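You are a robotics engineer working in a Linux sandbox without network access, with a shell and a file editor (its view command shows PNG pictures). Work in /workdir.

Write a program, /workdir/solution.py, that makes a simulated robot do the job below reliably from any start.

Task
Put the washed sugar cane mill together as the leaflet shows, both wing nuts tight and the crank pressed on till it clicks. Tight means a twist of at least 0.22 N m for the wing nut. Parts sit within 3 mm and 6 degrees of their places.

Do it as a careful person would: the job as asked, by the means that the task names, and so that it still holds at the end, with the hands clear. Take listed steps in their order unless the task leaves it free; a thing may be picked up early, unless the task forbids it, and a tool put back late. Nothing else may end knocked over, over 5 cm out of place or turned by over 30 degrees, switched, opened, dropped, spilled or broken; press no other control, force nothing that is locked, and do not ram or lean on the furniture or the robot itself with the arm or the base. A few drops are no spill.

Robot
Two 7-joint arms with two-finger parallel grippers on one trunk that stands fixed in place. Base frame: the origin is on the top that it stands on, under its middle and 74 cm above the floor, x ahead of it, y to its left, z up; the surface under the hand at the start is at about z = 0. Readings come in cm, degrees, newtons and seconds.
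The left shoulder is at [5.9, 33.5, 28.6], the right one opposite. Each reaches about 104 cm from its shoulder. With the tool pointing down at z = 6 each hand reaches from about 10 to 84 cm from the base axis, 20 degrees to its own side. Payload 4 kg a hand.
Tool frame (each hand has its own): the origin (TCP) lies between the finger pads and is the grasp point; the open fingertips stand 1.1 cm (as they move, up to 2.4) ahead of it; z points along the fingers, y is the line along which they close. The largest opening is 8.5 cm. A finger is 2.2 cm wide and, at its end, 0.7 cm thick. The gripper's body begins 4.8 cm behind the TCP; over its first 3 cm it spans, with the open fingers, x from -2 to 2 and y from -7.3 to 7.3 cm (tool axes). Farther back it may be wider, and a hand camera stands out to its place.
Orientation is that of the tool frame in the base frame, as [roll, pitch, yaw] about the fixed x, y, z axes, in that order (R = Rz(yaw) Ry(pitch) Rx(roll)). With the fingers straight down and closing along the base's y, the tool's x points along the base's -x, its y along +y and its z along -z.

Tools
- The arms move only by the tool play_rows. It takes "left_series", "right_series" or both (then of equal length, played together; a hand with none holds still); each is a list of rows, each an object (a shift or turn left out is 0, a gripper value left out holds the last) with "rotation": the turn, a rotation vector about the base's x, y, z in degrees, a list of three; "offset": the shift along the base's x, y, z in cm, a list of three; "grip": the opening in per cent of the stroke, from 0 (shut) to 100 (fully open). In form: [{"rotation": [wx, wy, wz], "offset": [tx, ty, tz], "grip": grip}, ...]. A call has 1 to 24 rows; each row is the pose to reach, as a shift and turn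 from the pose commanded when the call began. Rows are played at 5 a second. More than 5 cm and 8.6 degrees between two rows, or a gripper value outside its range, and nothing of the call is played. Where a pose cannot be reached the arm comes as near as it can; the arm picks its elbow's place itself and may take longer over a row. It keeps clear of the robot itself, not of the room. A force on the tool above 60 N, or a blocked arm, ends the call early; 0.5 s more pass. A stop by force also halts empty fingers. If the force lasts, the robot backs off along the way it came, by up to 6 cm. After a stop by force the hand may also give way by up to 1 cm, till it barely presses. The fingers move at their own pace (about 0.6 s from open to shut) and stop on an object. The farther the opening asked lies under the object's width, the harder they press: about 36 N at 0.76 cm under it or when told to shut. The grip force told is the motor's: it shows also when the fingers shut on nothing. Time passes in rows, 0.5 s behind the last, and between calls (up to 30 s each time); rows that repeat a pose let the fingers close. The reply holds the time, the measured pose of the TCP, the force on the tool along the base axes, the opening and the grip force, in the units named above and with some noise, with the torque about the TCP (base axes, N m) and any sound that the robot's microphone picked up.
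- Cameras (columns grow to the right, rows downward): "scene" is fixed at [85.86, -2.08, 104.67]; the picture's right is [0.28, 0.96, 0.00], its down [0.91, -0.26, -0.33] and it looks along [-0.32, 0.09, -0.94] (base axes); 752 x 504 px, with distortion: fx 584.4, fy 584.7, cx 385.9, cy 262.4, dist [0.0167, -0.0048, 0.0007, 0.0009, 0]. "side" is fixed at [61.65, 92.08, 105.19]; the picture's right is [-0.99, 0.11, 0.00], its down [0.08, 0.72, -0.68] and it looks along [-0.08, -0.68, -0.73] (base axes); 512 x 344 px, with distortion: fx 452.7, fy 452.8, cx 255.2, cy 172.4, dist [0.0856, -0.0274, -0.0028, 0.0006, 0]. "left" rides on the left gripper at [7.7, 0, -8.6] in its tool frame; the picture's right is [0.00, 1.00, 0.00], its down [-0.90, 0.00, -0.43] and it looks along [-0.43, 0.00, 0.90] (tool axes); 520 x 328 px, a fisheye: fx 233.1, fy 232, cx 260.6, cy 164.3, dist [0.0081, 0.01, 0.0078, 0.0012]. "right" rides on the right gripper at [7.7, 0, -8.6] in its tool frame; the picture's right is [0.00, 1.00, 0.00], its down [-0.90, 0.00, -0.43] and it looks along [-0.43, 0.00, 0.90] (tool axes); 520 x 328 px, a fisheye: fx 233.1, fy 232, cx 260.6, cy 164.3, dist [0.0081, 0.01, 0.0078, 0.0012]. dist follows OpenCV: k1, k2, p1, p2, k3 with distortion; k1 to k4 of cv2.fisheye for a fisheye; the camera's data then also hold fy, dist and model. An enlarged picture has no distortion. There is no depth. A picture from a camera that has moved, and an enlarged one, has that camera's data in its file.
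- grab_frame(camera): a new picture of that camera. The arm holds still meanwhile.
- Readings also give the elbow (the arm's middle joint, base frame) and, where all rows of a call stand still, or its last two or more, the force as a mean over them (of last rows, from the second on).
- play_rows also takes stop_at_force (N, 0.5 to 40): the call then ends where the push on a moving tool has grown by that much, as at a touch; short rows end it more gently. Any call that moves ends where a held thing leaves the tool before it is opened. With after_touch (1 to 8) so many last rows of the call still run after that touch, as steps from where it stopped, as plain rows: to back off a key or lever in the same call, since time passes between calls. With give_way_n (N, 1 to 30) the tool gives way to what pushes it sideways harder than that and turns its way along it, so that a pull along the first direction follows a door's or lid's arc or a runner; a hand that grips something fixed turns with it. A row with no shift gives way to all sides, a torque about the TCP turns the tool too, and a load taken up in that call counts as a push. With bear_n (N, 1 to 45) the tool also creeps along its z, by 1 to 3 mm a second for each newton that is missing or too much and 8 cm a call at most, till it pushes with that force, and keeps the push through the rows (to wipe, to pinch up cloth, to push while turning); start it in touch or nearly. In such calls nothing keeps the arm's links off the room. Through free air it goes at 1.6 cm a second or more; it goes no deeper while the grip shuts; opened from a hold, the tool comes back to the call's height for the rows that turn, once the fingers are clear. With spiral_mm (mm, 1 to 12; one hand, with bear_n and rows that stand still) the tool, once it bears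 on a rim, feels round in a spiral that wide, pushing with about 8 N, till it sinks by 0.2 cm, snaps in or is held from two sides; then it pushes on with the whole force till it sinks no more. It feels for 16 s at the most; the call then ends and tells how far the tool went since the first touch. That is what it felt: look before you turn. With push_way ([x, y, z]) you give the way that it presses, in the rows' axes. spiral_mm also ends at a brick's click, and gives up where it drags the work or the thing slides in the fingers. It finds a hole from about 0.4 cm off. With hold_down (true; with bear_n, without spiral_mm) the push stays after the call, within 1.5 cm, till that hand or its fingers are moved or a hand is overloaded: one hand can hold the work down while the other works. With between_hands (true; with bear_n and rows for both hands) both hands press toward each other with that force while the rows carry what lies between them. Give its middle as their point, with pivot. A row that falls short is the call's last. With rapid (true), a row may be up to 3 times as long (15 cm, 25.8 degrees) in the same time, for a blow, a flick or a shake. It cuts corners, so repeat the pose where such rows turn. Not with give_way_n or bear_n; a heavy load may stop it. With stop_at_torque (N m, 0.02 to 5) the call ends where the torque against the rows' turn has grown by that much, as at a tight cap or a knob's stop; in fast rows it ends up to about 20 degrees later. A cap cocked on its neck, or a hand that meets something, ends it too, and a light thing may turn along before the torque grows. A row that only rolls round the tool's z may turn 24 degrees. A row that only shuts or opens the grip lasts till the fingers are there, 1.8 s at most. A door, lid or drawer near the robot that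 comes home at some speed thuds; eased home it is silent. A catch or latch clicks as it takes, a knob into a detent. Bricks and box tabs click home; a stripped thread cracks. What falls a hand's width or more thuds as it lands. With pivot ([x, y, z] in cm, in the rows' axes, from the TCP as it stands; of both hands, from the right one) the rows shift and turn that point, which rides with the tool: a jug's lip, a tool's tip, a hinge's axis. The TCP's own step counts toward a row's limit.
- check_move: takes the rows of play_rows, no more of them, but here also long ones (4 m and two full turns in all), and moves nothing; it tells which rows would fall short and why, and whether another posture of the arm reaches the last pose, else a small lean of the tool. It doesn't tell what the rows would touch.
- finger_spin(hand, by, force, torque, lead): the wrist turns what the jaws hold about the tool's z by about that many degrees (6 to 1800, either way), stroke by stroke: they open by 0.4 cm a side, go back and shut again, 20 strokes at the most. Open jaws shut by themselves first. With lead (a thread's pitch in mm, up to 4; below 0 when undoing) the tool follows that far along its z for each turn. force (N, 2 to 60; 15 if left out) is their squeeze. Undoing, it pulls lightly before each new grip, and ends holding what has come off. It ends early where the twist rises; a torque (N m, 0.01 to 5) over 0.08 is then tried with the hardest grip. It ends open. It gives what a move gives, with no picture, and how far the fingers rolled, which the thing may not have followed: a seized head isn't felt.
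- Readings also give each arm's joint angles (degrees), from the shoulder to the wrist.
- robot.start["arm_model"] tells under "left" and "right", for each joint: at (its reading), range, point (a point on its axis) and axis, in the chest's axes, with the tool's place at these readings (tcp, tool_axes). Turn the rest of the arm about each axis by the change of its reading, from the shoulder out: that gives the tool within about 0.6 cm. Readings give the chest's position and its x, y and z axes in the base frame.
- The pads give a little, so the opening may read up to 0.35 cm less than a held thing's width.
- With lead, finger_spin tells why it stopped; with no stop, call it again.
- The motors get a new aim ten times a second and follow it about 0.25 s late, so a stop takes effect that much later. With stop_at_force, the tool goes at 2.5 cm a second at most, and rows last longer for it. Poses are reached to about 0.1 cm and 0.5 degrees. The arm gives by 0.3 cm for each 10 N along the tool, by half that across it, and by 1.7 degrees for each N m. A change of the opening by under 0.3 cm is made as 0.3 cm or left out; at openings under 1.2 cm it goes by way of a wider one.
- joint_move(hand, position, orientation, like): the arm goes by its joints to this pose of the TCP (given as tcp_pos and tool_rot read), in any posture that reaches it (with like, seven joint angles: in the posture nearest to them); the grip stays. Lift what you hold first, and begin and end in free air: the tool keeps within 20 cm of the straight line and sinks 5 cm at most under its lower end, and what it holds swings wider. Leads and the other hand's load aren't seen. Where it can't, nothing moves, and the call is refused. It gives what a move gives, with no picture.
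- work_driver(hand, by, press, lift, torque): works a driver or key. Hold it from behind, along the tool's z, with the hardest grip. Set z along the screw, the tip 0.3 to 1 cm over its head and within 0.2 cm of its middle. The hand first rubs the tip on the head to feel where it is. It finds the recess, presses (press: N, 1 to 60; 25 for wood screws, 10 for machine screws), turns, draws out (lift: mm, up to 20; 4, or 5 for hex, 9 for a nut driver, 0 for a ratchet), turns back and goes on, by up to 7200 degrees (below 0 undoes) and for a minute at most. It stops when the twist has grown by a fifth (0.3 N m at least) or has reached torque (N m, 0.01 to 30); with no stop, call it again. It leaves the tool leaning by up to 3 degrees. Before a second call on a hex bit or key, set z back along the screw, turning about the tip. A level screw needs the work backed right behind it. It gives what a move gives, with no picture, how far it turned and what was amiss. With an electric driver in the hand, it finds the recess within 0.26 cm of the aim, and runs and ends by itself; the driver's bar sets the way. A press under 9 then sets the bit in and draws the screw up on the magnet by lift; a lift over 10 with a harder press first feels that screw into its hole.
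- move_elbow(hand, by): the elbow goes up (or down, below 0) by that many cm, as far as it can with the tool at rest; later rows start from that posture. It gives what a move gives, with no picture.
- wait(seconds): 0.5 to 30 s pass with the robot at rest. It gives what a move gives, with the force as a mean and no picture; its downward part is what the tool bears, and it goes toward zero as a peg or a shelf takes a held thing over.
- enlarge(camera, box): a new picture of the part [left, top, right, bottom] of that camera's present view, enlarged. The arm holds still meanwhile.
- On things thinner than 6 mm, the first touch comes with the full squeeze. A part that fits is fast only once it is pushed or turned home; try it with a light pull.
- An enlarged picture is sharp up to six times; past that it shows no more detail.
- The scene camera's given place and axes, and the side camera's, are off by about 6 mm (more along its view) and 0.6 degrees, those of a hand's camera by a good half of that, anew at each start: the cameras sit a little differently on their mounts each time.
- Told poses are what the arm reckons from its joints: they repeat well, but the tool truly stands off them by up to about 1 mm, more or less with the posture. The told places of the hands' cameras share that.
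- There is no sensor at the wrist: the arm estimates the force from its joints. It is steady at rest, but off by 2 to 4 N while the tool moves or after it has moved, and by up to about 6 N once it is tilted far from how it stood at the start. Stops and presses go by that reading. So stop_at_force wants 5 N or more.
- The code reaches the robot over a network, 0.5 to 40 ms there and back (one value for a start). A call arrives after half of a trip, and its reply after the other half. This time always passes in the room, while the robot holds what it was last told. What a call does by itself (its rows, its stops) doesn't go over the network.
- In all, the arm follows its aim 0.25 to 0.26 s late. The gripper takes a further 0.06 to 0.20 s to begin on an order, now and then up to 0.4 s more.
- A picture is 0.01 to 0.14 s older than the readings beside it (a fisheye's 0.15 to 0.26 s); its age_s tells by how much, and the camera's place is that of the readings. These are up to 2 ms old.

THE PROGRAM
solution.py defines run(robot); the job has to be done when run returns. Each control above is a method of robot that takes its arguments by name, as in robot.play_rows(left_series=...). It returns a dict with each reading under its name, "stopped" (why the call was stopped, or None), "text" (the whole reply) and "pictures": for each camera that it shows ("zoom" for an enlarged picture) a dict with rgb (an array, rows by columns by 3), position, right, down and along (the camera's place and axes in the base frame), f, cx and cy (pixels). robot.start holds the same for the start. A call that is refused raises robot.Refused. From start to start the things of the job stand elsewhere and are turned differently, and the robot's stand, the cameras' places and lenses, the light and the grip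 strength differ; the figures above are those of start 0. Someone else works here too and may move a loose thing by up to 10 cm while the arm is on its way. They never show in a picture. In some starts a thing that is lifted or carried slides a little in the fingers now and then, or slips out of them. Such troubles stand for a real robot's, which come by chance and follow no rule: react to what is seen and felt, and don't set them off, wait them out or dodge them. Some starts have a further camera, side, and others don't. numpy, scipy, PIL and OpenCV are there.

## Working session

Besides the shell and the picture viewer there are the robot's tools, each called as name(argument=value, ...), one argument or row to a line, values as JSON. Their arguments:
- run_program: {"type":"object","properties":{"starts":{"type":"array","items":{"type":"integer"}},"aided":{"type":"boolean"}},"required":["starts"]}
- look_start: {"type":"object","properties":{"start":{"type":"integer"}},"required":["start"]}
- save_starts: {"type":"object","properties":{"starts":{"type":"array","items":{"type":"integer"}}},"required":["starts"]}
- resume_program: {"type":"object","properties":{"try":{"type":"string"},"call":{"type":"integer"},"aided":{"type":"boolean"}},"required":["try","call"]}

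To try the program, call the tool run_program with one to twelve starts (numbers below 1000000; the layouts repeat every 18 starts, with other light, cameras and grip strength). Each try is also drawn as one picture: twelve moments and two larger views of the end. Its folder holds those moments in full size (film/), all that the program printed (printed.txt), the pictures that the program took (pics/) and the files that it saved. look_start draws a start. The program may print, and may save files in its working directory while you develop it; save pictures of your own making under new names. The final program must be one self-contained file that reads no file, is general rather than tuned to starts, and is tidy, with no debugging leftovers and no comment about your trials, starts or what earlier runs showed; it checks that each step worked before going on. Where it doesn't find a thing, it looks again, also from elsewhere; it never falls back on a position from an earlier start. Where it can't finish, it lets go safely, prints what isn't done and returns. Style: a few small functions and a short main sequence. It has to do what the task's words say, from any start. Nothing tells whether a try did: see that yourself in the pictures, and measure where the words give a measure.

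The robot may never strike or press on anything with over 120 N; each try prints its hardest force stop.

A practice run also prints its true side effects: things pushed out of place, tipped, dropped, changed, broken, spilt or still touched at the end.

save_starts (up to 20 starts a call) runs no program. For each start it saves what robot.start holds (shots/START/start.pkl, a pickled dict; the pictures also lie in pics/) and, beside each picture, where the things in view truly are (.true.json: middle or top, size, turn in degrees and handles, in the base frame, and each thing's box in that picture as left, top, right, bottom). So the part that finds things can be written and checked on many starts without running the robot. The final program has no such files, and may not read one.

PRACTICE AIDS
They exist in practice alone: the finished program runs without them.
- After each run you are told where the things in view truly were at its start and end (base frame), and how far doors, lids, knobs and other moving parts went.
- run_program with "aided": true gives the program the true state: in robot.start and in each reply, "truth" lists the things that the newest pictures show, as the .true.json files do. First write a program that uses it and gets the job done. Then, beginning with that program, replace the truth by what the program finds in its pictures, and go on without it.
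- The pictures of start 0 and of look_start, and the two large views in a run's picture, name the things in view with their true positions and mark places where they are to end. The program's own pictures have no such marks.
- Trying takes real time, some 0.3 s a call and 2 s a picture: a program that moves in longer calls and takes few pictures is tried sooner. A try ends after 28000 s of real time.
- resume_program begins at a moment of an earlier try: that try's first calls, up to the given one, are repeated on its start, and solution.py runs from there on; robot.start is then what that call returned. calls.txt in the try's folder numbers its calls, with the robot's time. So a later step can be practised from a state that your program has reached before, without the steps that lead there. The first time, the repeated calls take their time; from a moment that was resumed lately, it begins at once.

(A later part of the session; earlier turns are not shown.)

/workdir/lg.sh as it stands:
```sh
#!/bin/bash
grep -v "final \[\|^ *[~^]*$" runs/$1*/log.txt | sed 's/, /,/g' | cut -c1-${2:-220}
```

run_program(
  starts=[48,49,50,51,52,53,54,55,56],
  aided=true,
)

```text
start 48: the program ran to its end; ended at 295 s after 114 calls; force stops 0; side effects: none; picture: runs/031_start48/film.png
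truly, at the start (base frame, cm): blue mill frame middle [49.6, -1.3, 7.6], turned 153.0 degrees; juice pan middle [80.3, -29.3, 1.7], turned -129.0 degrees; sieve plate middle [66.5, -11.7, 2.9], turned 139.0 degrees; grooved lower roller middle [22.6, 16.3, 2.8], turned -136.0 degrees; fluted drive roller middle [16.3, 12.0, 2.8], turned -135.0 degrees; brass bearing block middle [73.4, -16.6, 2.4], turned 47.0 degrees; brass bearing block middle [59.2, -14.7, 2.4], turned 139.0 degrees; blue top plate middle [59.7, -29.9, 1.6], turned 176.0 degrees; wing nut middle [28.7, 28.3, 1.6], turned 76.0 degrees; wing nut middle [23.7, 32.2, 1.6], turned -52.0 degrees; mill crank middle [33.1, 22.2, 2.1], turned -135.0 degrees; long dark parts board middle [24.4, 19.5, 0.8], turned 135.0 degrees
truly, at the end (base frame, cm): blue mill frame middle [49.6, -1.3, 7.6], turned 153.0 degrees; juice pan middle [49.7, -1.0, 2.5], turned 153.0 degrees; sieve plate middle [66.5, -11.7, 2.9], turned 139.0 degrees; grooved lower roller middle [22.6, 16.3, 2.8], turned -136.0 degrees; fluted drive roller middle [16.3, 12.0, 2.8], turned -135.0 degrees; brass bearing block middle [73.4, -16.6, 2.4], turned 47.0 degrees; brass bearing block middle [59.2, -14.7, 2.4], turned 139.0 degrees; blue top plate middle [59.7, -29.9, 1.6], turned 176.0 degrees; wing nut middle [28.7, 28.3, 1.6], turned 76.0 degrees; wing nut middle [23.7, 32.2, 1.6], turned -52.0 degrees; mill crank middle [33.1, 22.2, 2.1], turned -135.0 degrees

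start 49: the program ran to its end; ended at 1300 s after 777 calls; force stops 0; side effects: none; picture: runs/031_start49/film.png
truly, at the start (base frame, cm): blue mill frame middle [46.5, -3.4, 7.6], turned 110.0 degrees; juice pan middle [79.0, -22.4, 1.9], turned -22.0 degrees; sieve plate middle [66.6, -11.4, 2.9], turned 136.0 degrees; grooved lower roller middle [26.0, 17.1, 2.8], turned -144.0 degrees; fluted drive roller middle [19.2, 13.7, 2.8], turned -143.0 degrees; brass bearing block middle [69.2, -17.8, 2.4], turned 162.0 degrees; brass bearing block middle [63.0, -15.4, 2.4], turned 42.0 degrees; blue top plate middle [54.3, -23.4, 1.6], turned 72.0 degrees; wing nut middle [23.9, 27.4, 1.6], turned -138.0 degrees; wing nut middle [21.3, 36.2, 0.8], turned 116.0 degrees; mill crank middle [37.2, 21.5, 2.1], turned -143.0 degrees; cane mill leaflet middle [23.4, -24.4, 13.3], turned 138.0 degrees; long dark parts board middle [28.2, 20.0, 0.8], turned 127.0 degrees; wide dark parts board middle [65.4, -20.6, 0.9], turned 136.0 degrees
truly, at the end (base frame, cm): blue mill frame middle [46.5, -3.4, 7.6], turned 110.0 degrees; juice pan middle [46.7, -3.3, 2.5], turned 110.0 degrees; sieve plate middle [50.0, -2.1, 3.9], turned -70.0 degrees; grooved lower roller middle [42.9, -4.6, 6.4], turned 19.0 degrees; fluted drive roller middle [42.5, -3.3, 10.6], turned -160.0 degrees; brass bearing block middle [44.7, -9.5, 8.5], turned 109.0 degrees; brass bearing block middle [41.2, 0.3, 8.5], turned 109.0 degrees; blue top plate middle [43.0, -4.6, 12.6], turned 110.0 degrees; wing nut middle [42.9, -10.2, 15.5], turned 118.0 degrees; wing nut middle [21.3, 36.2, 0.8], turned 116.0 degrees; mill crank middle [37.2, 21.5, 2.1], turned -143.0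 degrees

start 50: the program ran to its end; ended at 772 s after 523 calls; force stops 0; side effects: none; picture: runs/031_start50/film.png
truly, at the start (base frame, cm): blue mill frame middle [45.5, 0.8, 7.6], turned 112.0 degrees; juice pan middle [41.7, -40.6, 1.8], turned -47.0 degrees; sieve plate middle [53.5, -22.0, 2.9], turned 86.0 degrees; grooved lower roller middle [45.2, 29.9, 2.8], turned -180.0 degrees; fluted drive roller middle [37.6, 31.0, 2.8], turned -179.0 degrees; brass bearing block middle [55.3, -34.0, 2.4], turned -171.0 degrees; brass bearing block middle [50.9, -17.1, 2.4], turned -155.0 degrees; blue top plate middle [35.0, -25.8, 1.6], turned -3.0 degrees; wing nut middle [52.2, 38.8, 1.9], turned 93.0 degrees; wing nut middle [53.8, 43.5, 0.8], turned 27.0 degrees; mill crank middle [56.9, 27.4, 2.1], turned -177.0 degrees; wide dark parts board middle [45.6, -26.9, 0.9], turned 86.0 degrees; long dark parts board middle [48.6, 31.1, 0.8], turned 93.0 degrees; cane mill leaflet middle [16.5, 5.6, 13.3], turned 88.0 degrees
truly, at the end (base frame, cm): blue mill frame middle [45.5, 0.8, 7.6], turned 112.0 degrees; juice pan middle [45.8, 0.8, 2.5], turned 112.0 degrees; sieve plate middle [49.0, 2.2, 3.9], turned 112.0 degrees; grooved lower roller middle [42.0, -0.7, 6.4], turned -158.0 degrees; fluted drive roller middle [41.5, 0.7, 10.6], turned 22.0 degrees; brass bearing block middle [40.1, 4.3, 8.5], turned -68.0 degrees; brass bearing block middle [43.9, -5.4, 8.5], turned -68.0 degrees; blue top plate middle [42.0, -0.5, 12.6], turned 112.0 degrees; wing nut middle [41.8, 5.0, 14.9], turned -130.0 degrees; wing nut middle [53.8, 43.5, 0.8], turned 27.0 degrees; mill crank middle [56.9, 27.4, 2.1], turned -177.0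 degrees

start 51: the program ran to its end; ended at 1099 s after 706 calls; force stops 0; side effects: none; picture: runs/031_start51/film.png
truly, at the start (base frame, cm): blue mill frame middle [49.2, -3.5, 7.6], turned 152.0 degrees; juice pan middle [73.5, -35.5, 1.8], turned 167.0 degrees; sieve plate middle [67.2, -13.4, 2.9], turned 135.0 degrees; grooved lower roller middle [25.3, 16.5, 2.8], turned -139.0 degrees; fluted drive roller middle [18.8, 12.5, 2.8], turned -138.0 degrees; brass bearing block middle [67.0, -18.2, 2.4], turned 29.0 degrees; brass bearing block middle [62.7, -12.8, 2.4], turned -156.0 degrees; blue top plate middle [56.6, -24.0, 2.0], turned 135.0 degrees; wing nut middle [27.0, 30.8, 1.6], turned 46.0 degrees; wing nut middle [20.2, 39.8, 0.8], turned 58.0 degrees; mill crank middle [36.0, 21.8, 2.1], turned -138.0 degrees; cane mill leaflet middle [30.2, -28.8, 13.3], turned 130.0 degrees; long dark parts board middle [27.2, 19.5, 0.8], turned 132.0 degrees; wide dark parts board middle [65.8, -22.6, 0.9], turned 135.0 degrees
truly, at the end (base frame, cm): blue mill frame middle [49.2, -3.5, 7.6], turned 152.0 degrees; juice pan middle [49.3, -3.3, 2.5], turned 152.0 degrees; sieve plate middle [51.0, -0.1, 3.9], turned 152.0 degrees; grooved lower roller middle [47.6, -6.9, 6.4], turned -118.0 degrees; fluted drive roller middle [46.1, -6.1, 10.6], turned 60.0 degrees; brass bearing block middle [52.1, -9.3, 8.5], turned 152.0 degrees; brass bearing block middle [42.9, -4.4, 8.5], turned -28.0 degrees; blue top plate middle [47.5, -6.8, 12.6], turned 152.0 degrees; wing nut middle [51.2, -10.9, 14.9], turned -9.0 degrees; wing nut middle [20.2, 39.8, 0.8], turned 58.0 degrees; mill crank middle [35.9, 21.7, 2.1],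 turned -137.0 degrees

start 52: the program ran to its end; ended at 706 s after 447 calls; force stops 0; side effects: none; picture: runs/031_start52/film.png
truly, at the start (base frame, cm): blue mill frame middle [51.9, 2.8, 7.6], turned 109.0 degrees; juice pan middle [58.8, -33.5, 1.9], turned -130.0 degrees; sieve plate middle [59.8, -17.5, 2.9], turned 95.0 degrees; grooved lower roller middle [47.2, 37.4, 2.8], turned 171.0 degrees; fluted drive roller middle [39.9, 39.6, 2.8], turned 172.0 degrees; brass bearing block middle [56.8, -20.3, 2.4], turned 26.0 degrees; brass bearing block middle [51.3, -13.1, 2.4], turned -11.0 degrees; blue top plate middle [44.9, -18.7, 2.0], turned 95.0 degrees; wing nut middle [54.3, 44.3, 1.5], turned -157.0 degrees; wing nut middle [54.1, 49.0, 1.6], turned 125.0 degrees; mill crank middle [58.3, 33.0, 2.1], turned 174.0 degrees; cane mill leaflet middle [19.9, 2.1, 13.3], turned 80.0 degrees; long dark parts board middle [50.8, 38.1, 0.8], turned 84.0 degrees; wide dark parts board middle [52.8, -23.5, 0.9], turned 95.0 degrees
truly, at the end (base frame, cm): blue mill frame middle [51.9, 2.8, 7.6], turned 109.0 degrees; juice pan middle [52.2, 2.9, 2.5], turned 109.0 degrees; sieve plate middle [55.5, 4.1, 3.9], turned 109.0 degrees; grooved lower roller middle [48.4, 1.6, 6.4], turned -161.0 degrees; fluted drive roller middle [47.8, 3.0, 10.6], turned 19.0 degrees; brass bearing block middle [50.0, -3.3, 8.5], turned 109.0 degrees; brass bearing block middle [46.6, 6.6, 8.5], turned 109.0 degrees; blue top plate middle [48.4, 1.7, 12.6], turned 109.0 degrees; wing nut middle [48.5, 7.2, 14.9], turned -56.0 degrees; wing nut middle [53.8, 49.8, 1.4], turned 134.0 degrees; mill crank middle [58.2, 33.0, 2.1], turned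 174.0 degrees

start 53: the program did not end by itself; ended at 101 s after 67 calls; force stops 0; side effects: none; picture: runs/031_start53/film.png
truly, at the start (base frame, cm): blue mill frame middle [49.1, -1.3, 7.6], turned 126.0 degrees; juice pan middle [77.4, -31.1, 1.8], turned 146.0 degrees; sieve plate middle [67.2, -13.4, 2.9], turned 135.0 degrees; grooved lower roller middle [26.0, 15.6, 2.8], turned -127.0 degrees; fluted drive roller middle [20.4, 10.4, 2.8], turned -126.0 degrees; brass bearing block middle [68.7, -27.4, 2.4], turned -155.0 degrees; brass bearing block middle [52.0, -13.2, 0.9], turned 175.0 degrees; blue top plate middle [55.2, -25.7, 1.6], turned -103.0 degrees; wing nut middle [24.9, 25.4, 1.6], turned 86.0 degrees; wing nut middle [30.5, 31.5, 1.6], turned 7.0 degrees; mill crank middle [35.4, 23.1, 2.1], turned -126.0 degrees; cane mill leaflet middle [27.6, -28.0, 13.3], turned 144.0 degrees; long dark parts board middle [27.3, 19.0, 0.8], turned 144.0 degrees; wide dark parts board middle [65.8, -22.6, 0.9], turned 135.0 degrees
truly, at the end (base frame, cm): blue mill frame middle [49.1, -1.3, 7.6], turned 126.0 degrees; juice pan middle [77.4, -31.1, 1.8], turned 146.0 degrees; sieve plate middle [67.2, -13.4, 2.9], turned 135.0 degrees; grooved lower roller middle [26.0, 15.6, 2.8], turned -127.0 degrees; fluted drive roller middle [20.4, 10.4, 2.8], turned -126.0 degrees; brass bearing block middle [68.7, -27.4, 2.4], turned -155.0 degrees; brass bearing block middle [52.0, -13.2, 0.9], turned 175.0 degrees; blue top plate middle [55.2, -25.7, 1.6], turned -103.0 degrees; wing nut middle [24.9, 25.4, 1.6], turned 86.0 degrees; wing nut middle [30.5, 31.5, 1.6], turned 7.0 degrees; mill crank middle [35.4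, 23.1, 2.1], turned -126.0 degrees; wide dark parts board middle [65.8, -22.6, 0.9], turned 135.0 degrees; cane mill leaflet middle [27.6, -28.0, 13.3], turned 144.0 degrees

start 54: the program ran to its end; ended at 724 s after 456 calls; force stops 0; side effects: none; picture: runs/031_start54/film.png
truly, at the start (base frame, cm): blue mill frame middle [46.1, -0.7, 7.6], turned 117.0 degrees; juice pan middle [74.0, -26.2, 1.9], turned -133.0 degrees; sieve plate middle [67.2, -13.4, 2.9], turned 135.0 degrees; grooved lower roller middle [24.7, 13.7, 2.8], turned -132.0 degrees; fluted drive roller middle [18.7, 9.0, 2.8], turned -131.0 degrees; brass bearing block middle [74.7, -16.9, 2.4], turned 35.0 degrees; brass bearing block middle [56.5, -15.2, 2.4], turned 155.0 degrees; blue top plate middle [54.3, -25.0, 1.6], turned 46.0 degrees; wing nut middle [25.3, 28.7, 1.6], turned 44.0 degrees; wing nut middle [30.7, 30.6, 1.6], turned 38.0 degrees; mill crank middle [34.7, 20.3, 2.1], turned -131.0 degrees; cane mill leaflet middle [22.2, -19.2, 13.3], turned 131.0 degrees; long dark parts board middle [26.2, 17.0, 0.8], turned 139.0 degrees; wide dark parts board middle [65.8, -22.6, 0.9], turned 135.0 degrees
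truly, at the end (base frame, cm): blue mill frame middle [46.1, -0.7, 7.6], turned 117.0 degrees; juice pan middle [46.3, -0.5, 2.5], turned 117.0 degrees; sieve plate middle [49.4, 1.2, 3.9], turned -63.0 degrees; grooved lower roller middle [42.7, -2.4, 6.4], turned 26.0 degrees; fluted drive roller middle [42.0, -1.1, 10.6], turned -153.0 degrees; brass bearing block middle [40.4, 2.3, 8.5], turned 117.0 degrees; brass bearing block middle [45.1, -7.1, 8.5], turned 116.0 degrees; blue top plate middle [42.7, -2.4, 12.6], turned 117.0 degrees; wing nut middle [25.1, 28.5, 1.5], turned 44.0 degrees; wing nut middle [43.4, -7.9, 14.9], turned 168.0 degrees; mill crank middle [34.7, 20.3, 2.1], turned -131.0 degrees
truly, parts that move: brown carton left wall turns from 90 (shut) to 0 (open) degrees: 2 at the start, 2 to 2 on the way, 2 at the end; brown carton front top flap turns from 90 (shut) to 0 (open) degrees: 0 at the start, 0 to 0 on the way, 0 at the end; brown carton left top flap turns from 90 (shut) to 0 (open) degrees: 0 at the start, 0 to 0 on the way, 0 at the end

start 55: the program ran to its end; ended at 722 s after 470 calls; force stops 0; side effects: none; picture: runs/031_start55/film.png
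truly, at the start (base frame, cm): blue mill frame middle [50.2, -3.3, 7.6], turned 69.0 degrees; juice pan middle [53.4, -44.1, 1.9], turned 177.0 degrees; sieve plate middle [58.4, -28.8, 2.9], turned 92.0 degrees; grooved lower roller middle [49.2, 26.3, 2.8], turned 171.0 degrees; fluted drive roller middle [41.8, 28.4, 2.8], turned 172.0 degrees; brass bearing block middle [61.2, -37.2, 2.4], turned 15.0 degrees; brass bearing block middle [54.4, -16.6, 1.6], turned 83.0 degrees; blue top plate middle [43.4, -29.2, 2.0], turned 92.0 degrees; wing nut middle [57.4, 34.2, 1.9], turned 85.0 degrees; wing nut middle [63.8, 38.9, 0.7], turned -145.0 degrees; mill crank middle [60.4, 22.2, 2.1], turned 175.0 degrees; long dark parts board middle [52.8, 27.0, 0.8], turned 85.0 degrees; wide dark parts board middle [51.1, -34.5, 0.9], turned 92.0 degrees; cane mill leaflet middle [20.6, 4.1, 13.3], turned 87.0 degrees
truly, at the end (base frame, cm): blue mill frame middle [50.2, -3.3, 7.6], turned 69.0 degrees; juice pan middle [50.4, -3.4, 2.5], turned 69.0 degrees; sieve plate middle [53.7, -4.6, 3.9], turned 69.0 degrees; grooved lower roller middle [46.7, -2.0, 6.4], turned 159.0 degrees; fluted drive roller middle [47.1, -0.6, 10.6], turned -21.0 degrees; brass bearing block middle [44.8, -6.7, 8.5], turned 69.0 degrees; brass bearing block middle [48.5, 2.9, 8.5], turned 69.0 degrees; blue top plate middle [46.6, -1.9, 12.6], turned 69.0 degrees; wing nut middle [57.4, 34.1, 1.9], turned 85.0 degrees; wing nut middle [50.3, 2.2, 14.9], turned -69.0 degrees; mill crank middle [60.4, 22.1, 2.1], turned 175.0 degrees

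start 56: the program did not end by itself; ended at 97 s after 67 calls; force stops 0; side effects: none; picture: runs/031_start56/film.png
truly, at the start (base frame, cm): blue mill frame middle [46.6, -2.5, 7.6], turned 128.0 degrees; juice pan middle [73.1, -34.9, 1.8], turned -59.0 degrees; sieve plate middle [67.2, -13.4, 2.9], turned 135.0 degrees; grooved lower roller middle [24.7, 17.3, 2.8], turned -135.0 degrees; fluted drive roller middle [18.5, 12.9, 2.8], turned -134.0 degrees; brass bearing block middle [71.3, -21.6, 2.4], turned 9.0 degrees; brass bearing block middle [56.8, -9.1, 1.6], turned -159.0 degrees; blue top plate middle [59.2, -28.5, 2.0], turned 91.0 degrees; wing nut middle [25.7, 29.9, 1.6], turned -60.0 degrees; wing nut middle [23.7, 37.7, 0.8], turned 111.0 degrees; mill crank middle [35.1, 23.3, 2.1], turned -134.0 degrees; cane mill leaflet middle [23.2, -23.1, 13.3], turned 129.0 degrees; long dark parts board middle [26.4, 20.5, 0.8], turned 136.0 degrees; wide dark parts board middle [65.8, -22.6, 0.9], turned 135.0 degrees
truly, at the end (base frame, cm): blue mill frame middle [46.6, -2.5, 7.6], turned 128.0 degrees; juice pan middle [73.1, -34.9, 1.8], turned -59.0 degrees; sieve plate middle [67.2, -13.4, 2.9], turned 135.0 degrees; grooved lower roller middle [24.7, 17.3, 2.8], turned -135.0 degrees; fluted drive roller middle [18.5, 12.9, 2.8], turned -134.0 degrees; brass bearing block middle [71.3, -21.6, 2.4], turned 9.0 degrees; brass bearing block middle [56.8, -9.1, 1.6], turned -159.0 degrees; blue top plate middle [59.2, -28.5, 2.0], turned 91.0 degrees; wing nut middle [25.7, 29.9, 1.6], turned -60.0 degrees; wing nut middle [23.7, 37.7, 0.8], turned 111.0 degrees; mill crank middle [35.1, 23.3, 2.1], turned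 -134.0 degrees; wide dark parts board middle [65.8, -22.6, 0.9], turned 135.0 degrees; cane mill leaflet middle [23.2, -23.1, 13.3], turned 129.0 degrees
```

```bash
cd /workdir; for s in 48 49 50 51 52 53 54 55 56; do echo "== $s"; ./lg.sh 031_start$s 200 | grep "PRINT\|Traceback\|Error\|REFUSED\|line " | head -30; tail -3 runs/031_start$s/printed.txt | cut -c1-250; done
```

```text
== 48
[108 311s] PRINT fit_part: the left arm has no free way
[109 341s] PRINT fit_part: the left arm has no free way
[110 366s] PRINT fit_part: the left arm has no free way
[111 396s] PRINT fit_part: the left arm has no free way
[112 423s] PRINT fit_part: the left arm has no free way
[113 449s] PRINT fit_part: the left arm has no free way
[114 480s] PRINT fit_part: the left arm has no free way
[114 480s] PRINT Stopped,as fit_part has failed 7 times. Not done: fit_part (sieve),fit_part (lower roller),fit_part (bearing block),fit_part (bearing block),fit_part (drive roller),fit_part (top plat
== 49
[336 509s] PRINT NOT SITTING wing nut
[341 511s] PRINT NOT SITTING wing nut
[414 636s] PRINT fit_part: no hand can look there
[422 641s] PRINT NOT SITTING wing nut
[496 776s] PRINT fit_part: no hand can look there
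[504 781s] PRINT NOT SITTING wing nut
[533 831s] PRINT fit_part: the right arm has no free way
[538 839s] PRINT NOT SITTING wing nut
[608 990s] PRINT fit_part: no hand can look there
[616 998s] PRINT NOT SITTING wing nut
[690 1151s] PRINT fit_part: no hand can look there
[700 1160s] PRINT NOT SITTING wing nut
[733 1200s] PRINT fit_part: the right arm was stopped on its way
[740 1207s] PRINT NOT SITTING wing nut
[773 1248s] PRINT fit_part: the right arm was stopped on its way
[773 1248s] PRINT Stopped,as fit_part has failed 7 times. Not done: fit_part (wing nut),tighten (wing nut),fit_part (wing nut),tighten (wing nut),fit_part (crank)
== 50
[281 463s] PRINT fit_part: the top plate has left the fingers
[286 465s] PRINT NOT SITTING top plate
[326 499s] PRINT fit_part: the top plate has left the fingers
[521 737s] PRINT NOT SITTING wing nut
[521 737s] PRINT tighten: the wing nut is stuck before it is down
[521 737s] PRINT tighten: no hand can turn the wing nut
[521 737s] PRINT tighten: no hand can turn the wing nut
[521 737s] PRINT tighten: no hand can turn the wing nut
[521 737s] PRINT tighten: no hand can turn the wing nut
[521 737s] PRINT tighten: no hand can turn the wing nut
[521 737s] PRINT tighten: no hand can turn the wing nut
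[521 737s] PRINT Stopped,as tighten has failed 7 times. Not done: tighten (wing nut),fit_part (wing nut),tighten (wing nut),fit_part (crank)
== 51
[171 345s] PRINT fit_part: the right arm has no free way
[212 411s] PRINT fit_part: the right arm has no free way
[253 480s] PRINT fit_part: the right arm has no free way
[294 537s] PRINT fit_part: the right arm has no free way
[556 757s] PRINT fit_part: the wing nut is not between the fingers
[704 977s] PRINT NOT SITTING wing nut
[704 977s] PRINT tighten: the wing nut is stuck before it is down
[704 977s] PRINT tighten: no hand can turn the wing nut
[704 977s] PRINT tighten: no hand can turn the wing nut
[704 977s] PRINT tighten: no hand can turn the wing nut
[704 977s] PRINT tighten: no hand can turn the wing nut
[704 977s] PRINT tighten: no hand can turn the wing nut
[704 977s] PRINT tighten: no hand can turn the wing nut
[704 977s] PRINT Stopped,as tighten has failed 7 times. Not done: tighten (wing nut),fit_part (wing nut),tighten (wing nut),fit_part (crank)
== 52
[445 658s] PRINT NOT SITTING wing nut
[445 658s] PRINT tighten: the wing nut is stuck before it is down
[445 658s] PRINT tighten: no hand can turn the wing nut
[445 658s] PRINT tighten: no hand can turn the wing nut
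[445 658s] PRINT tighten: no hand can turn the wing nut
[445 658s] PRINT tighten: no hand can turn the wing nut
[445 658s] PRINT tighten: no hand can turn the wing nut
[445 658s] PRINT tighten: no hand can turn the wing nut
[445 658s] PRINT Stopped,as tighten has failed 7 times. Not done: tighten (wing nut),fit_part (wing nut),tighten (wing nut),fit_part (crank)
== 53
== 54
[336 491s] PRINT NOT SITTING wing nut
[454 651s] PRINT NOT SITTING wing nut
[454 651s] PRINT tighten: the wing nut is stuck before it is down
[454 651s] PRINT tighten: no hand can turn the wing nut
[454 651s] PRINT tighten: no hand can turn the wing nut
[454 651s] PRINT tighten: no hand can turn the wing nut
[454 651s] PRINT tighten: no hand can turn the wing nut
[454 651s] PRINT tighten: no hand can turn the wing nut
[454 651s] PRINT tighten: no hand can turn the wing nut
[454 651s] PRINT Stopped,as tighten has failed 7 times. Not done: tighten (wing nut),fit_part (wing nut),tighten (wing nut),fit_part (crank)
== 55
[468 641s] PRINT NOT SITTING wing nut
[468 641s] PRINT tighten: the wing nut is stuck before it is down
[468 641s] PRINT tighten: no hand can turn the wing nut
[468 641s] PRINT tighten: no hand can turn the wing nut
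[468 641s] PRINT tighten: no hand can turn the wing nut
[468 641s] PRINT tighten: no hand can turn the wing nut
[468 641s] PRINT tighten: no hand can turn the wing nut
[468 641s] PRINT tighten: no hand can turn the wing nut
[468 641s] PRINT Stopped,as tighten has failed 7 times. Not done: tighten (wing nut),fit_part (wing nut),tighten (wing nut),fit_part (crank)
== 56
```

```bash
cd /workdir; cat dev_tail.py dev_watch.py m_all.py
```

```text
# ================================================================ DEV HARNESS
import pickle, time, sys, io, os, base64, traceback, zlib
DEV = dict(n=0, fig=0, t0=time.time(), truth={})
_G = globals()
import types
sys.modules['sol'] = _m = types.ModuleType('sol')
for _n in ('Bench', 'Arm', 'Thing', 'Grip'):
    if _n in _G: _G[_n].__module__ = 'sol'; setattr(_m, _n, _G[_n])
_LOG = open('log.txt', 'w') if __name__ != 'offline' else sys.stdout
class _P(pickle.Pickler):
    def persistent_id(self, o):
        if isinstance(o, Kind): return ('kind', [k for k, v in _G.items() if v is o][0])
        if isinstance(o, Shape):
            for k, v in _G.items():
                if v is o: return ('shape', k)
                if isinstance(v, Kind) and v.shape is o: return ('kshape', k)
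            return ('fingers', round(float(o.solids[1][:, 1].min() * 2), 1))
        if isinstance(o, Proxy): return ('robot', '')
        if isinstance(o, Picture): return ('pic', (o.data, o.mount, o.screens))
class _U(pickle.Unpickler):
    def persistent_load(self, p):
        t, k = p
        if t in ('kind', 'shape'): return _G[k]
        if t == 'kshape': return _G[k].shape
        if t == 'fingers': return fingers_shape(k)
        if t == 'pic': return Picture(*k)
        return DEV.get('robot')
    def find_class(self, m, n):
        return _G[n] if n in ('Bench', 'Arm', 'Thing', 'Grip') else super().find_class(m, n)
def dumps(o):
    b = io.BytesIO(); _P(b).dump(o); return b.getvalue()
def loads(b): return _U(io.BytesIO(b)).load()
def say(*a): print(f"[{DEV['n']} {time.time()-DEV['t0']:.0f}s]", *a, file=_LOG, flush=True)
def six(p): return np.r_[p[:3, 3].round(2), rotvec_of(p).round(1)].tolist()
class Proxy:
    def __init__(self, robot):
        self.r, self.start, self.Refused = robot, robot.start, robot.Refused
        self.note(robot.start)
    def note(self, r):
        for t in r.get('truth') or []: DEV['truth'].setdefault(t['name'], {})[tuple(t['centre'])] = (DEV['n'], t)
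    def __getattr__(self, name):
        def f(**k):
            try: r = getattr(self.r, name)(**k)
            except self.Refused as e:
                say('REFUSED', name, e); raise
            DEV['n'] += 1; self.note(r)
            extra = [l for l in r['text'].split('\n') if l and not l.startswith(('left_', 'right_', 'left joints', 'right joints', 'time_s', 'chest', 'truth'))] if name not in ('enlarge', 'grab_frame') else []
            if r['stopped'] or extra: say('   ', name, ' '.join(extra).replace('the force on the tool changed by as much as was asked; the commanded pose now lies on the row\'s line, as far along as the tool got', 'FORCE')[:600])
            return r
        return f
def dev_overlay(pic, items):
    im = np.ascontiguousarray(pic.data['rgb'].copy())
    for shape, pose, screens in items:
        for p in pic.edges(shape, pose, screens)[1]:
            u, v = p.round().astype(int); im[v, u] = (255, 0, 0)
    return im
def dev_save(tag, ims):
    DEV['fig'] += 1
    cv2.imwrite(f"d{DEV['n']:04d}_{DEV['fig']:03d}_{tag}.jpg", np.hstack(ims)[..., ::-1], [cv2.IMWRITE_JPEG_QUALITY, 92])
def dev_truth(thing):
    names = [n for n in DEV['truth'] if thing.kind.name.split()[-1] in n and thing.kind.name.split()[0] in n]
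    c = [v for n in names for v in DEV['truth'][n].values()]
    if not c: return ''
    n, t = min(c, key=lambda v: np.linalg.norm(thing.middle - v[1]['centre']))
    return f"err {(thing.middle - t['centre']).round(2).tolist()} yaw {np.degrees(np.arctan2(thing.pose[1,0],thing.pose[0,0])):.1f}/{t['yaw']} tilt {tilt_of(thing.pose[:3,2],Z):.1f}/{t['tilt']} (call {n})"
def checkpoint(bench, tag):
    open(f"ck_{DEV['n']:04d}_{tag}.pkl", 'wb').write(dumps((bench, {k: v for k, v in bench.robot.start.items()}, DEV['n'])))
    say('CHECKPOINT', tag)
def restore(robot, blob):
    DEV['robot'] = robot
    now = robot.start
    bench, start, DEV['n'] = loads(zlib.decompress(base64.b64decode(blob)))
    robot.start = start
    bench.left.readings.update({k: v for k, v in now.items() if k.startswith(('left_', 'right_'))})
    return bench
def watch(name, after=None, before=None):
    if name not in _G: return
    f = _G[name]
    def g(*a, **k):
        if before: before(*a, **k)
        r = f(*a, **k)
        if after: after(r, *a, **k)
        return r
    g.__name__ = name
    _G[name] = g
watch('calibrate', lambda r, bench, arm: say('calibrated', arm.side, six(arm.mount), dev_truth(bench.frame)))
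_fit = fit
def fit(scene, spread, reaches, start=0.0):
    r = _fit(scene, spread, reaches, start)
    DEV['last'] = (scene, r)
    return r
def show_last(tag):
    scene, (numbers, shares) = DEV['last']
    ims = {}
    for pic, cam, shape, pose, screens in scene(numbers):
        ims.setdefault(id(pic), (pic, []))[1].append((shape, pic.pose @ inv(cam) @ pose, screens))
    ims = [dev_overlay(*v) for v in ims.values()]
    h = max(i.shape[0] for i in ims)
    dev_save(tag, [np.pad(i, ((0, h - i.shape[0]), (0, 0), (0, 0))) for i in ims])
    return np.round(shares, 2).tolist()
watch('calibrate', lambda r, bench, arm: say('   shares', show_last('cal')))
watch('sightings', lambda r, bench, picture, kind, *a: say('sightings', kind.name, [(round(float(m), 2), round(float(s), 2)) for m, s, p in r], dev_truth(Thing(kind, r[0][2])) if r else ''))
def _added(r, bench, picture, kind, *a):
    t = bench.things[-1]
    if kind is SIEVE:
        say('final', [(t.kind.name, dev_truth(t)) for t in bench.things])
        dev_save('survey', [cv2.resize(dev_overlay(picture, [(t.shape, t.pose, []) for t in bench.things]), None, fx=1, fy=1)])
watch('add_best', _added)
watch('add_leaflet', lambda r, bench, p: say('leaflet', dev_truth(bench.things[-1])))
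def _refined(r, pictures, shape, pose, spread, screens, doubt, pivot=None):
    caller = sys._getframe(2).f_code.co_name
    if caller == 'at_rest': caller = sys._getframe(3).f_code.co_name
    if caller == '<genexpr>': caller = sys._getframe(3).f_code.co_name.replace('see_', '')
    if caller == 'fit_held': return
    if caller in ('sightings', 'calibrate', 'add_leaflet'): return
    name = [v.name for v in _G.values() if isinstance(v, Kind) and v.shape is shape]
    pv = shift(*apply(pose, shape.centre)) if pivot is None else pivot
    d = six(inv(pv) @ r[0] @ inv(pose) @ pv)
    ims = [dev_overlay(p, [(shape, r[0], screens)]) for p in pictures]
    dev_save(caller, ims)
    kind = [v for v in _G.values() if isinstance(v, Kind) and v.shape is shape]
    say('  ', caller, name, 'moved', d, 'share', round(r[1], 2), 'fig', DEV['fig'], dev_truth(Thing(kind[0], r[0])) if kind and shape is not FRAME.shape else '')
    open(f"f{DEV['fig']:03d}.pkl", 'wb').write(dumps((pictures, shape, pose, spread, screens, doubt, pivot, r)))
watch('refine', _refined)
watch('inspect', lambda r, bench, thing, spot: r and dev_save('inspect', [dev_overlay(r, [(thing.shape, thing.pose, [])])]))
watch('plan', lambda r, bench, thing, goal, fitters: say('plan', thing.kind.name, r[0].side, 'grip', (GRIPS[thing.kind]+[r[1].grip]).index(r[1].grip), 'final', r[2], 'pick', r[0].posture(r[1].start @ r[1].grip.pose).round().tolist(), 'put', r[0].posture(r[1].end @ r[1].grip.pose).round().tolist(), six(r[1].end)[:3]))
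watch('take', lambda r, bench, arm, thing, carry, first: say('taken', thing.kind.name, 'width', arm.width, 'force', arm.reading('gripper_force'), arm.reading('wrist_force').tolist(), 'in hand', six(arm.in_hand @ carry.grip.pose)))
_sw = Arm.set_width
def _set_width(self, w):
    _sw(self, w)
    if w == 0 and sys._getframe(1).f_code.co_name != 'tighten': say('   shut to', self.width, self.reading('wrist_force').tolist())
Arm.set_width = _set_width
watch('let_go', before=lambda bench, arm: arm.held and say('let go at', six(inv(DEV['bench'].frame.pose) @ arm.pose @ arm.in_hand), 'z', round((arm.pose @ arm.in_hand)[2, 3], 2), 'force', arm.reading('wrist_force').tolist()))
def dev_elbow(arm): return round(float(np.linalg.norm(arm.reading('elbow') - arm.links(arm.posture(arm.pose))[1][:3, 3])), 1)
def dev_state(arm, tag): say(tag, six(inv(DEV['bench'].frame.pose) @ arm.pose @ arm.in_hand), 'F', arm.reading('wrist_force').tolist(), 'T', arm.reading('wrist_torque').tolist(), 'w', arm.width, 'roll', arm.posture(arm.pose).round()[5], 'elbow', dev_elbow(arm), arm.readings['time_s'])
watch('sits', lambda r, bench, thing, seat, pic: r or say('PRINT NOT SITTING', thing.kind.name))
watch('is_tight', lambda r, arm: dev_state(arm, f'tight {r}'), lambda arm: dev_state(arm, 'stopped'))

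def print(*a, **k): say('PRINT', *a) if 'file' not in k else __import__('builtins').print(*a, **k)
watch('bear', lambda r, arm, way, force: dev_state(arm, f'bear {force} went {r:.2f}'))
watch('hold_mill', lambda r, bench, arm: say('holder', arm.posture(arm.pose).round().tolist(), arm.reading('wrist_force').tolist()))
watch('add_best', lambda r, bench, picture, kind: say('merit', kind.name, round(float(r), 2)))
_cnt = {}
watch('fit_part', lambda r, bench, thing: checkpoint(bench, thing.kind.name.split()[-1]))
watch('tighten', lambda r, bench, thing: checkpoint(bench, 'tight'))
watch('survey', lambda r, bench: checkpoint(bench, 'survey'))

def dev_true(thing, where):
    names = [n for n in DEV['truth'] if thing.kind.name.split()[-1] in n and thing.kind.name.split()[0] in n]
    c = [v for n in names for v in DEV['truth'][n].values() if v[0] == DEV['n']]
    return min(c, key=lambda v: np.linalg.norm(where - v[1]['centre']))[1] if c else None
def _heldwatch(f):
  def g(bench, arm, picture):
    thing, before = arm.held, arm.in_hand
    t = dev_true(thing, thing.kind.middle(arm.pose @ before))
    try: f(bench, arm, picture)
    finally:
        dev_save('held', [dev_overlay(picture, [(thing.shape, arm.pose @ arm.bias @ arm.in_hand, bench.placed())])])
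        open(f"h{DEV['fig']:03d}.pkl", 'wb').write(dumps((picture, thing.kind, arm.pose, before, arm.width, bench.placed(), t, (), DEV.get('takes', 0))))
        d = inv(arm.pose)[:3, :3] @ (thing.kind.middle(arm.pose @ arm.in_hand) - t['centre']) if t else np.zeros(3)
        say('   held', thing.kind.name, 'moved', six(arm.in_hand @ inv(before))[3:], (thing.kind.middle(arm.in_hand) - thing.kind.middle(before)).round(2).tolist(), 'fig', DEV['fig'], 'toolerr', d.round(2).tolist(), 'bias', round(arm.bias[2, 3], 2), dev_truth(thing))
  return g
see_held, see_gripped = _heldwatch(see_held), _heldwatch(see_gripped)
def _track(name):
    for arm in (DEV['bench'].arms if 'bench' in DEV else []):
        key = 'track' + arm.side
        if not arm.held or arm.held.seat is not None: DEV.pop(key, 0); continue
        t = dev_true(arm.held, arm.held.kind.middle(arm.pose @ arm.in_hand))
        if t:
            c = apply(inv(arm.pose), t['centre'])
            if key in DEV and np.linalg.norm(c - DEV[key]) > 0.2:
                say('SLIDE', arm.held.kind.name, (c - DEV[key]).round(2).tolist(), 'down in tool', (-arm.pose[2, :3]).round(1).tolist(), 'at', arm.pose[:3, 3].round().tolist(), t['yaw'], t['tilt'], sys._getframe(4).f_code.co_name); DEV[key] = c
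            DEV.setdefault(key, c)
_call = Arm.call
def _c(self, control, **k):
    r = _call(self, control, **k); _track(control); return r
Arm.call = _c
watch('take', before=lambda *a: DEV.update(takes=DEV.get('takes', 0) + 1))
_run = run
def dev_main(bench):
    if not BLOB:
        init = Bench.__init__
        def keep(self, robot): init(self, robot); DEV['bench'] = self
        Bench.__init__ = keep
        return _run(bench.robot)
    for kind in SEATS:
        for thing in bench.all_of(kind):
            if thing.seat is None: attempt(bench, 5, fit_part, thing)
            if kind is NUT and thing.seat[2, 3] > NUT_HOME + 0.01: attempt(bench, 2, tighten, thing)
    for arm in bench.arms:
        attempt(bench, 2, park, arm)
    say('ALL DONE')
```

```bash
cd /workdir; ./lg.sh 031_start53 | tail -8; cat runs/031_start53/printed.txt | tail; tail -3 runs/031_start53/calls.txt | cut -c1-200; ls runs/031_start53 | tail -20; ./lg.sh 031_start56 | tail -5; echo; ./lg.sh 031_start52 | grep -B12 -A3 "NOT SITTING" | head -60;  ./lg.sh 031_start55 | grep -B3 "NOT SITTING" ; ./lg.sh 031_start54 | grep -B3 "NOT SITTING"; ./lg.sh 031_start49 | grep -B3 "NOT SITTING" | head -20
```

```text
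[60 110s]    survey ['long board'] moved [0.07,-0.01,-0.0,0.0,-0.0,-0.1] share 0.57 fig 3 err [-0.14,0.15,-0.01] yaw -36.0/144.0 tilt 0.0/0 (call 60)
[60 113s] sightings wide board [(2.2,0.58),(2.2,0.58),(2.2,0.58),(1.7,0.43),(1.65,0.43),(0.82,0.14)] err [-0.02,0.13,-0.0] yaw 135.2/135.0 tilt 0.0/0 (call 56)
[60 113s] merit wide board 2.2
[67 121s]    survey ['wide board'] moved [0.06,-0.32,-0.0,-0.0,0.0,-0.2] share 0.65 fig 4 err [0.04,-0.2,-0.01] yaw 135.0/135.0 tilt 0.0/0 (call 67)
[67 128s] sightings top plate [(2.48,0.82),(2.48,0.82),(2.47,0.82),(1.55,0.63),(0.77,0.27),(0.54,0.12)] err [0.08,0.31,0.38] yaw -103.2/-103.0 tilt 0.3/4 (call 67)
[67 128s] merit top plate 2.48
[67 139s] sightings crank [(3.05,0.92),(3.04,0.91),(1.65,0.41),(1.44,0.37),(1.41,0.35),(1.24,0.29)] err [-0.1,0.08,0.0] yaw 144.3/-126.0 tilt 89.9/90 (call 67)
[67 139s] merit crank 3.05
65 100.2 s play_rows
66 101.2 s wait
67 101.2 s enlarge
calls.txt
d0035_001_cal.jpg
d0055_002_cal.jpg
d0060_003_survey.jpg
d0067_004_survey.jpg
f003.pkl
f004.pkl
film
film.png
log.txt
pics
printed.txt
solution.py
[67 156s] merit juice pan 2.48
[67 164s] sightings drive roller [(2.42,0.66),(1.99,0.61),(1.49,0.4),(1.43,0.43),(1.4,0.39),(1.34,0.41)] err [0.06,0.0,-0.01] yaw 135.6/-134.0 tilt 5.8/90 (call 67)
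[67 164s] merit drive roller 2.42
[67 180s] sightings lower roller [(2.28,0.64),(1.32,0.33),(1.2,0.31),(1.11,0.32),(1.08,0.28),(0.97,0.26)] err [0.02,-0.06,-0.04] yaw 135.9/-135.0 tilt 2.2/90 (call 67)
[67 180s] merit lower roller 2.28

[389 570s]     move_elbow left hand out of reach,approached as far as the arm can: row 1
[397 582s]     move_elbow left hand out of reach,approached as far as the arm can: row 1
[405 593s]     move_elbow left hand out of reach,approached as far as the arm can: row 1
[413 606s]     move_elbow left hand out of reach,approached as far as the arm can: row 1
[421 619s]     move_elbow left hand out of reach,approached as far as the arm can: row 1
[429 633s]     move_elbow left hand out of reach,approached as far as the arm can: row 1
[437 648s]     move_elbow left hand out of reach,approached as far as the arm can: row 1
[440 654s]     play_rows stopped in row 16 (left hand): the torque grew by the amount asked; the commanded pose is now the measured one
[440 654s] stopped [5.13,1.96,13.88,-0.2,0.4,-164.5] F [-1.3,0.7,0.4] T [0.0,0.22,0.13] w 0.41 roll 25.0 elbow 5.5 696.6
[441 655s] tight True [5.13,1.96,13.88,-0.2,0.6,-166.2] F [-0.1,0.1,-0.5] T [-0.31,0.0,0.69] w 0.43 roll 26.0 elbow 5.5 697.8
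[441 655s] let go at [5.13,1.96,13.88,-0.2,0.6,-166.2] z 13.89 force [-0.1,0.1,-0.5]
[445 658s]    sits ['wing nut'] moved [0.0,-0.0,0.0,0.0,0.0,0.0] share 0.0 fig 91 err [0.13,0.02,0.03] yaw -57.3/-56.0 tilt 0.0/0 (call 445)
[445 658s] PRINT NOT SITTING wing nut
[445 658s] PRINT tighten: the wing nut is stuck before it is down
[445 658s] PRINT tighten: no hand can turn the wing nut
[445 658s] PRINT tighten: no hand can turn the wing nut
[464 639s] tight True [5.25,1.86,13.8,-0.4,-0.5,-139.5] F [-0.5,-1.3,0.2] T [0.15,-0.11,0.47] w 0.45 roll 36.0 elbow 3.1 713.6
[464 639s] let go at [5.25,1.86,13.8,-0.4,-0.5,-139.5] z 13.79 force [-0.5,-1.3,0.2]
[468 641s]    sits ['wing nut'] moved [0.0,0.0,-0.0,0.0,-0.0,-0.0] share 0.0 fig 96 err [-0.02,0.01,0.01] yaw -70.4/-69.0 tilt 0.0/0 (call 468)
[468 641s] PRINT NOT SITTING wing nut
[330 487s]    held wing nut moved [-0.1,0.0,0.0] [-0.01,0.01,0.0] fig 88 toolerr [0.01,0.02,-0.01] bias 0.15 err [-0.02,-0.01,-0.01] yaw -155.5/-157.0 tilt 0.2/0 (call 330)
[332 489s] let go at [-5.22,5.67,14.35,0.1,-0.1,88.3] z 14.35 force [-1.2,-3.4,-0.9]
[336 491s]    sits ['wing nut'] moved [0.16,0.26,-1.14,0.1,2.5,1.2] share 0.17 fig 89 err [0.2,0.29,-1.13] yaw -154.1/-154.0 tilt 2.5/0 (call 336)
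[336 491s] PRINT NOT SITTING wing nut
--
[450 649s] tight True [-5.1,5.76,13.85,0.1,0.4,-129.5] F [-2.1,0.1,-0.3] T [-0.01,-0.26,0.33] w 0.44 roll 47.0 elbow 4.8 714.8
[450 649s] let go at [-5.1,5.76,13.85,0.1,0.4,-129.5] z 13.84 force [-2.1,0.1,-0.3]
[454 651s]    sits ['wing nut'] moved [0.0,0.0,0.0,0.0,-0.0,0.0] share 0.0 fig 94 err [-0.06,0.03,0.01] yaw -12.8/168.0 tilt 0.0/0 (call 454)
[454 651s] PRINT NOT SITTING wing nut
[332 507s] SLIDE wing nut [-0.1,-0.05,-0.29] down in tool [1.0,-0.0,0.0] at [43.0,-12.0,16.0] 118.0 0 ease_in
[332 507s] let go at [-5.13,5.67,14.29,0.0,-0.0,61.8] z 14.29 force [-1.9,1.3,-0.3]
[336 509s]    sits ['wing nut'] moved [-0.03,-0.02,-0.64,1.2,-0.9,0.1] share 0.26 fig 91 err [-0.04,0.07,-0.62] yaw 171.5/118.0 tilt 1.5/0 (call 336)
[336 509s] PRINT NOT SITTING wing nut
[341 511s]    sits ['wing nut'] moved [0.04,-0.06,-0.17,2.5,-5.2,0.3] share 0.36 fig 92 err [0.03,0.03,-0.15] yaw 169.8/118.0 tilt 5.8/0 (call 341)
[341 511s] PRINT NOT SITTING wing nut
--
[414 636s] sightings wing nut [(1.27,0.39),(1.12,0.35),(1.05,0.33),(0.38,0.0),(0.34,0.0),(0.31,0.0)] err [-22.98,-28.16,-0.73] yaw -130.2/-139.0 tilt 90.1/90 (call 317)
[414 636s] PRINT fit_part: no hand can look there
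[422 641s]    sits ['wing nut'] moved [0.01,-0.05,-0.12,3.3,-4.6,0.9] share 0.36 fig 93 err [0.01,0.04,-0.11] yaw 170.3/118.0 tilt 5.7/0 (call 422)
[422 641s] PRINT NOT SITTING wing nut
--
[496 776s] PRINT fit_part: no hand can look there
[499 778s]     move_elbow left hand out of reach,approached as far as the arm can: row 1
[504 781s]    sits ['wing nut'] moved [0.0,-0.02,-0.21,2.5,-5.1,-0.3] share 0.36 fig 94 err [-0.0,0.08,-0.19] yaw 169.1/118.0 tilt 5.7/0 (call 504)
[504 781s] PRINT NOT SITTING wing nut
--
[530 812s] sightings wing nut [(1.23,0.41),(1.13,0.37),(1.09,0.32),(0.98,0.28),(0.95,0.32),(0.88,0.24)] err [-15.54,-7.29,0.31] yaw 177.0/116.0 tilt 0.1/90 (call 530)
[533 831s] PRINT fit_part: the right arm has no free way
[538 839s]    sits ['wing nut'] moved [0.01,-0.02,-0.16,2.5,-5.2,0.8] share 0.36 fig 95 err [0.0,0.07,-0.14] yaw 170.2/118.0 tilt 5.8/0 (call 538)
```

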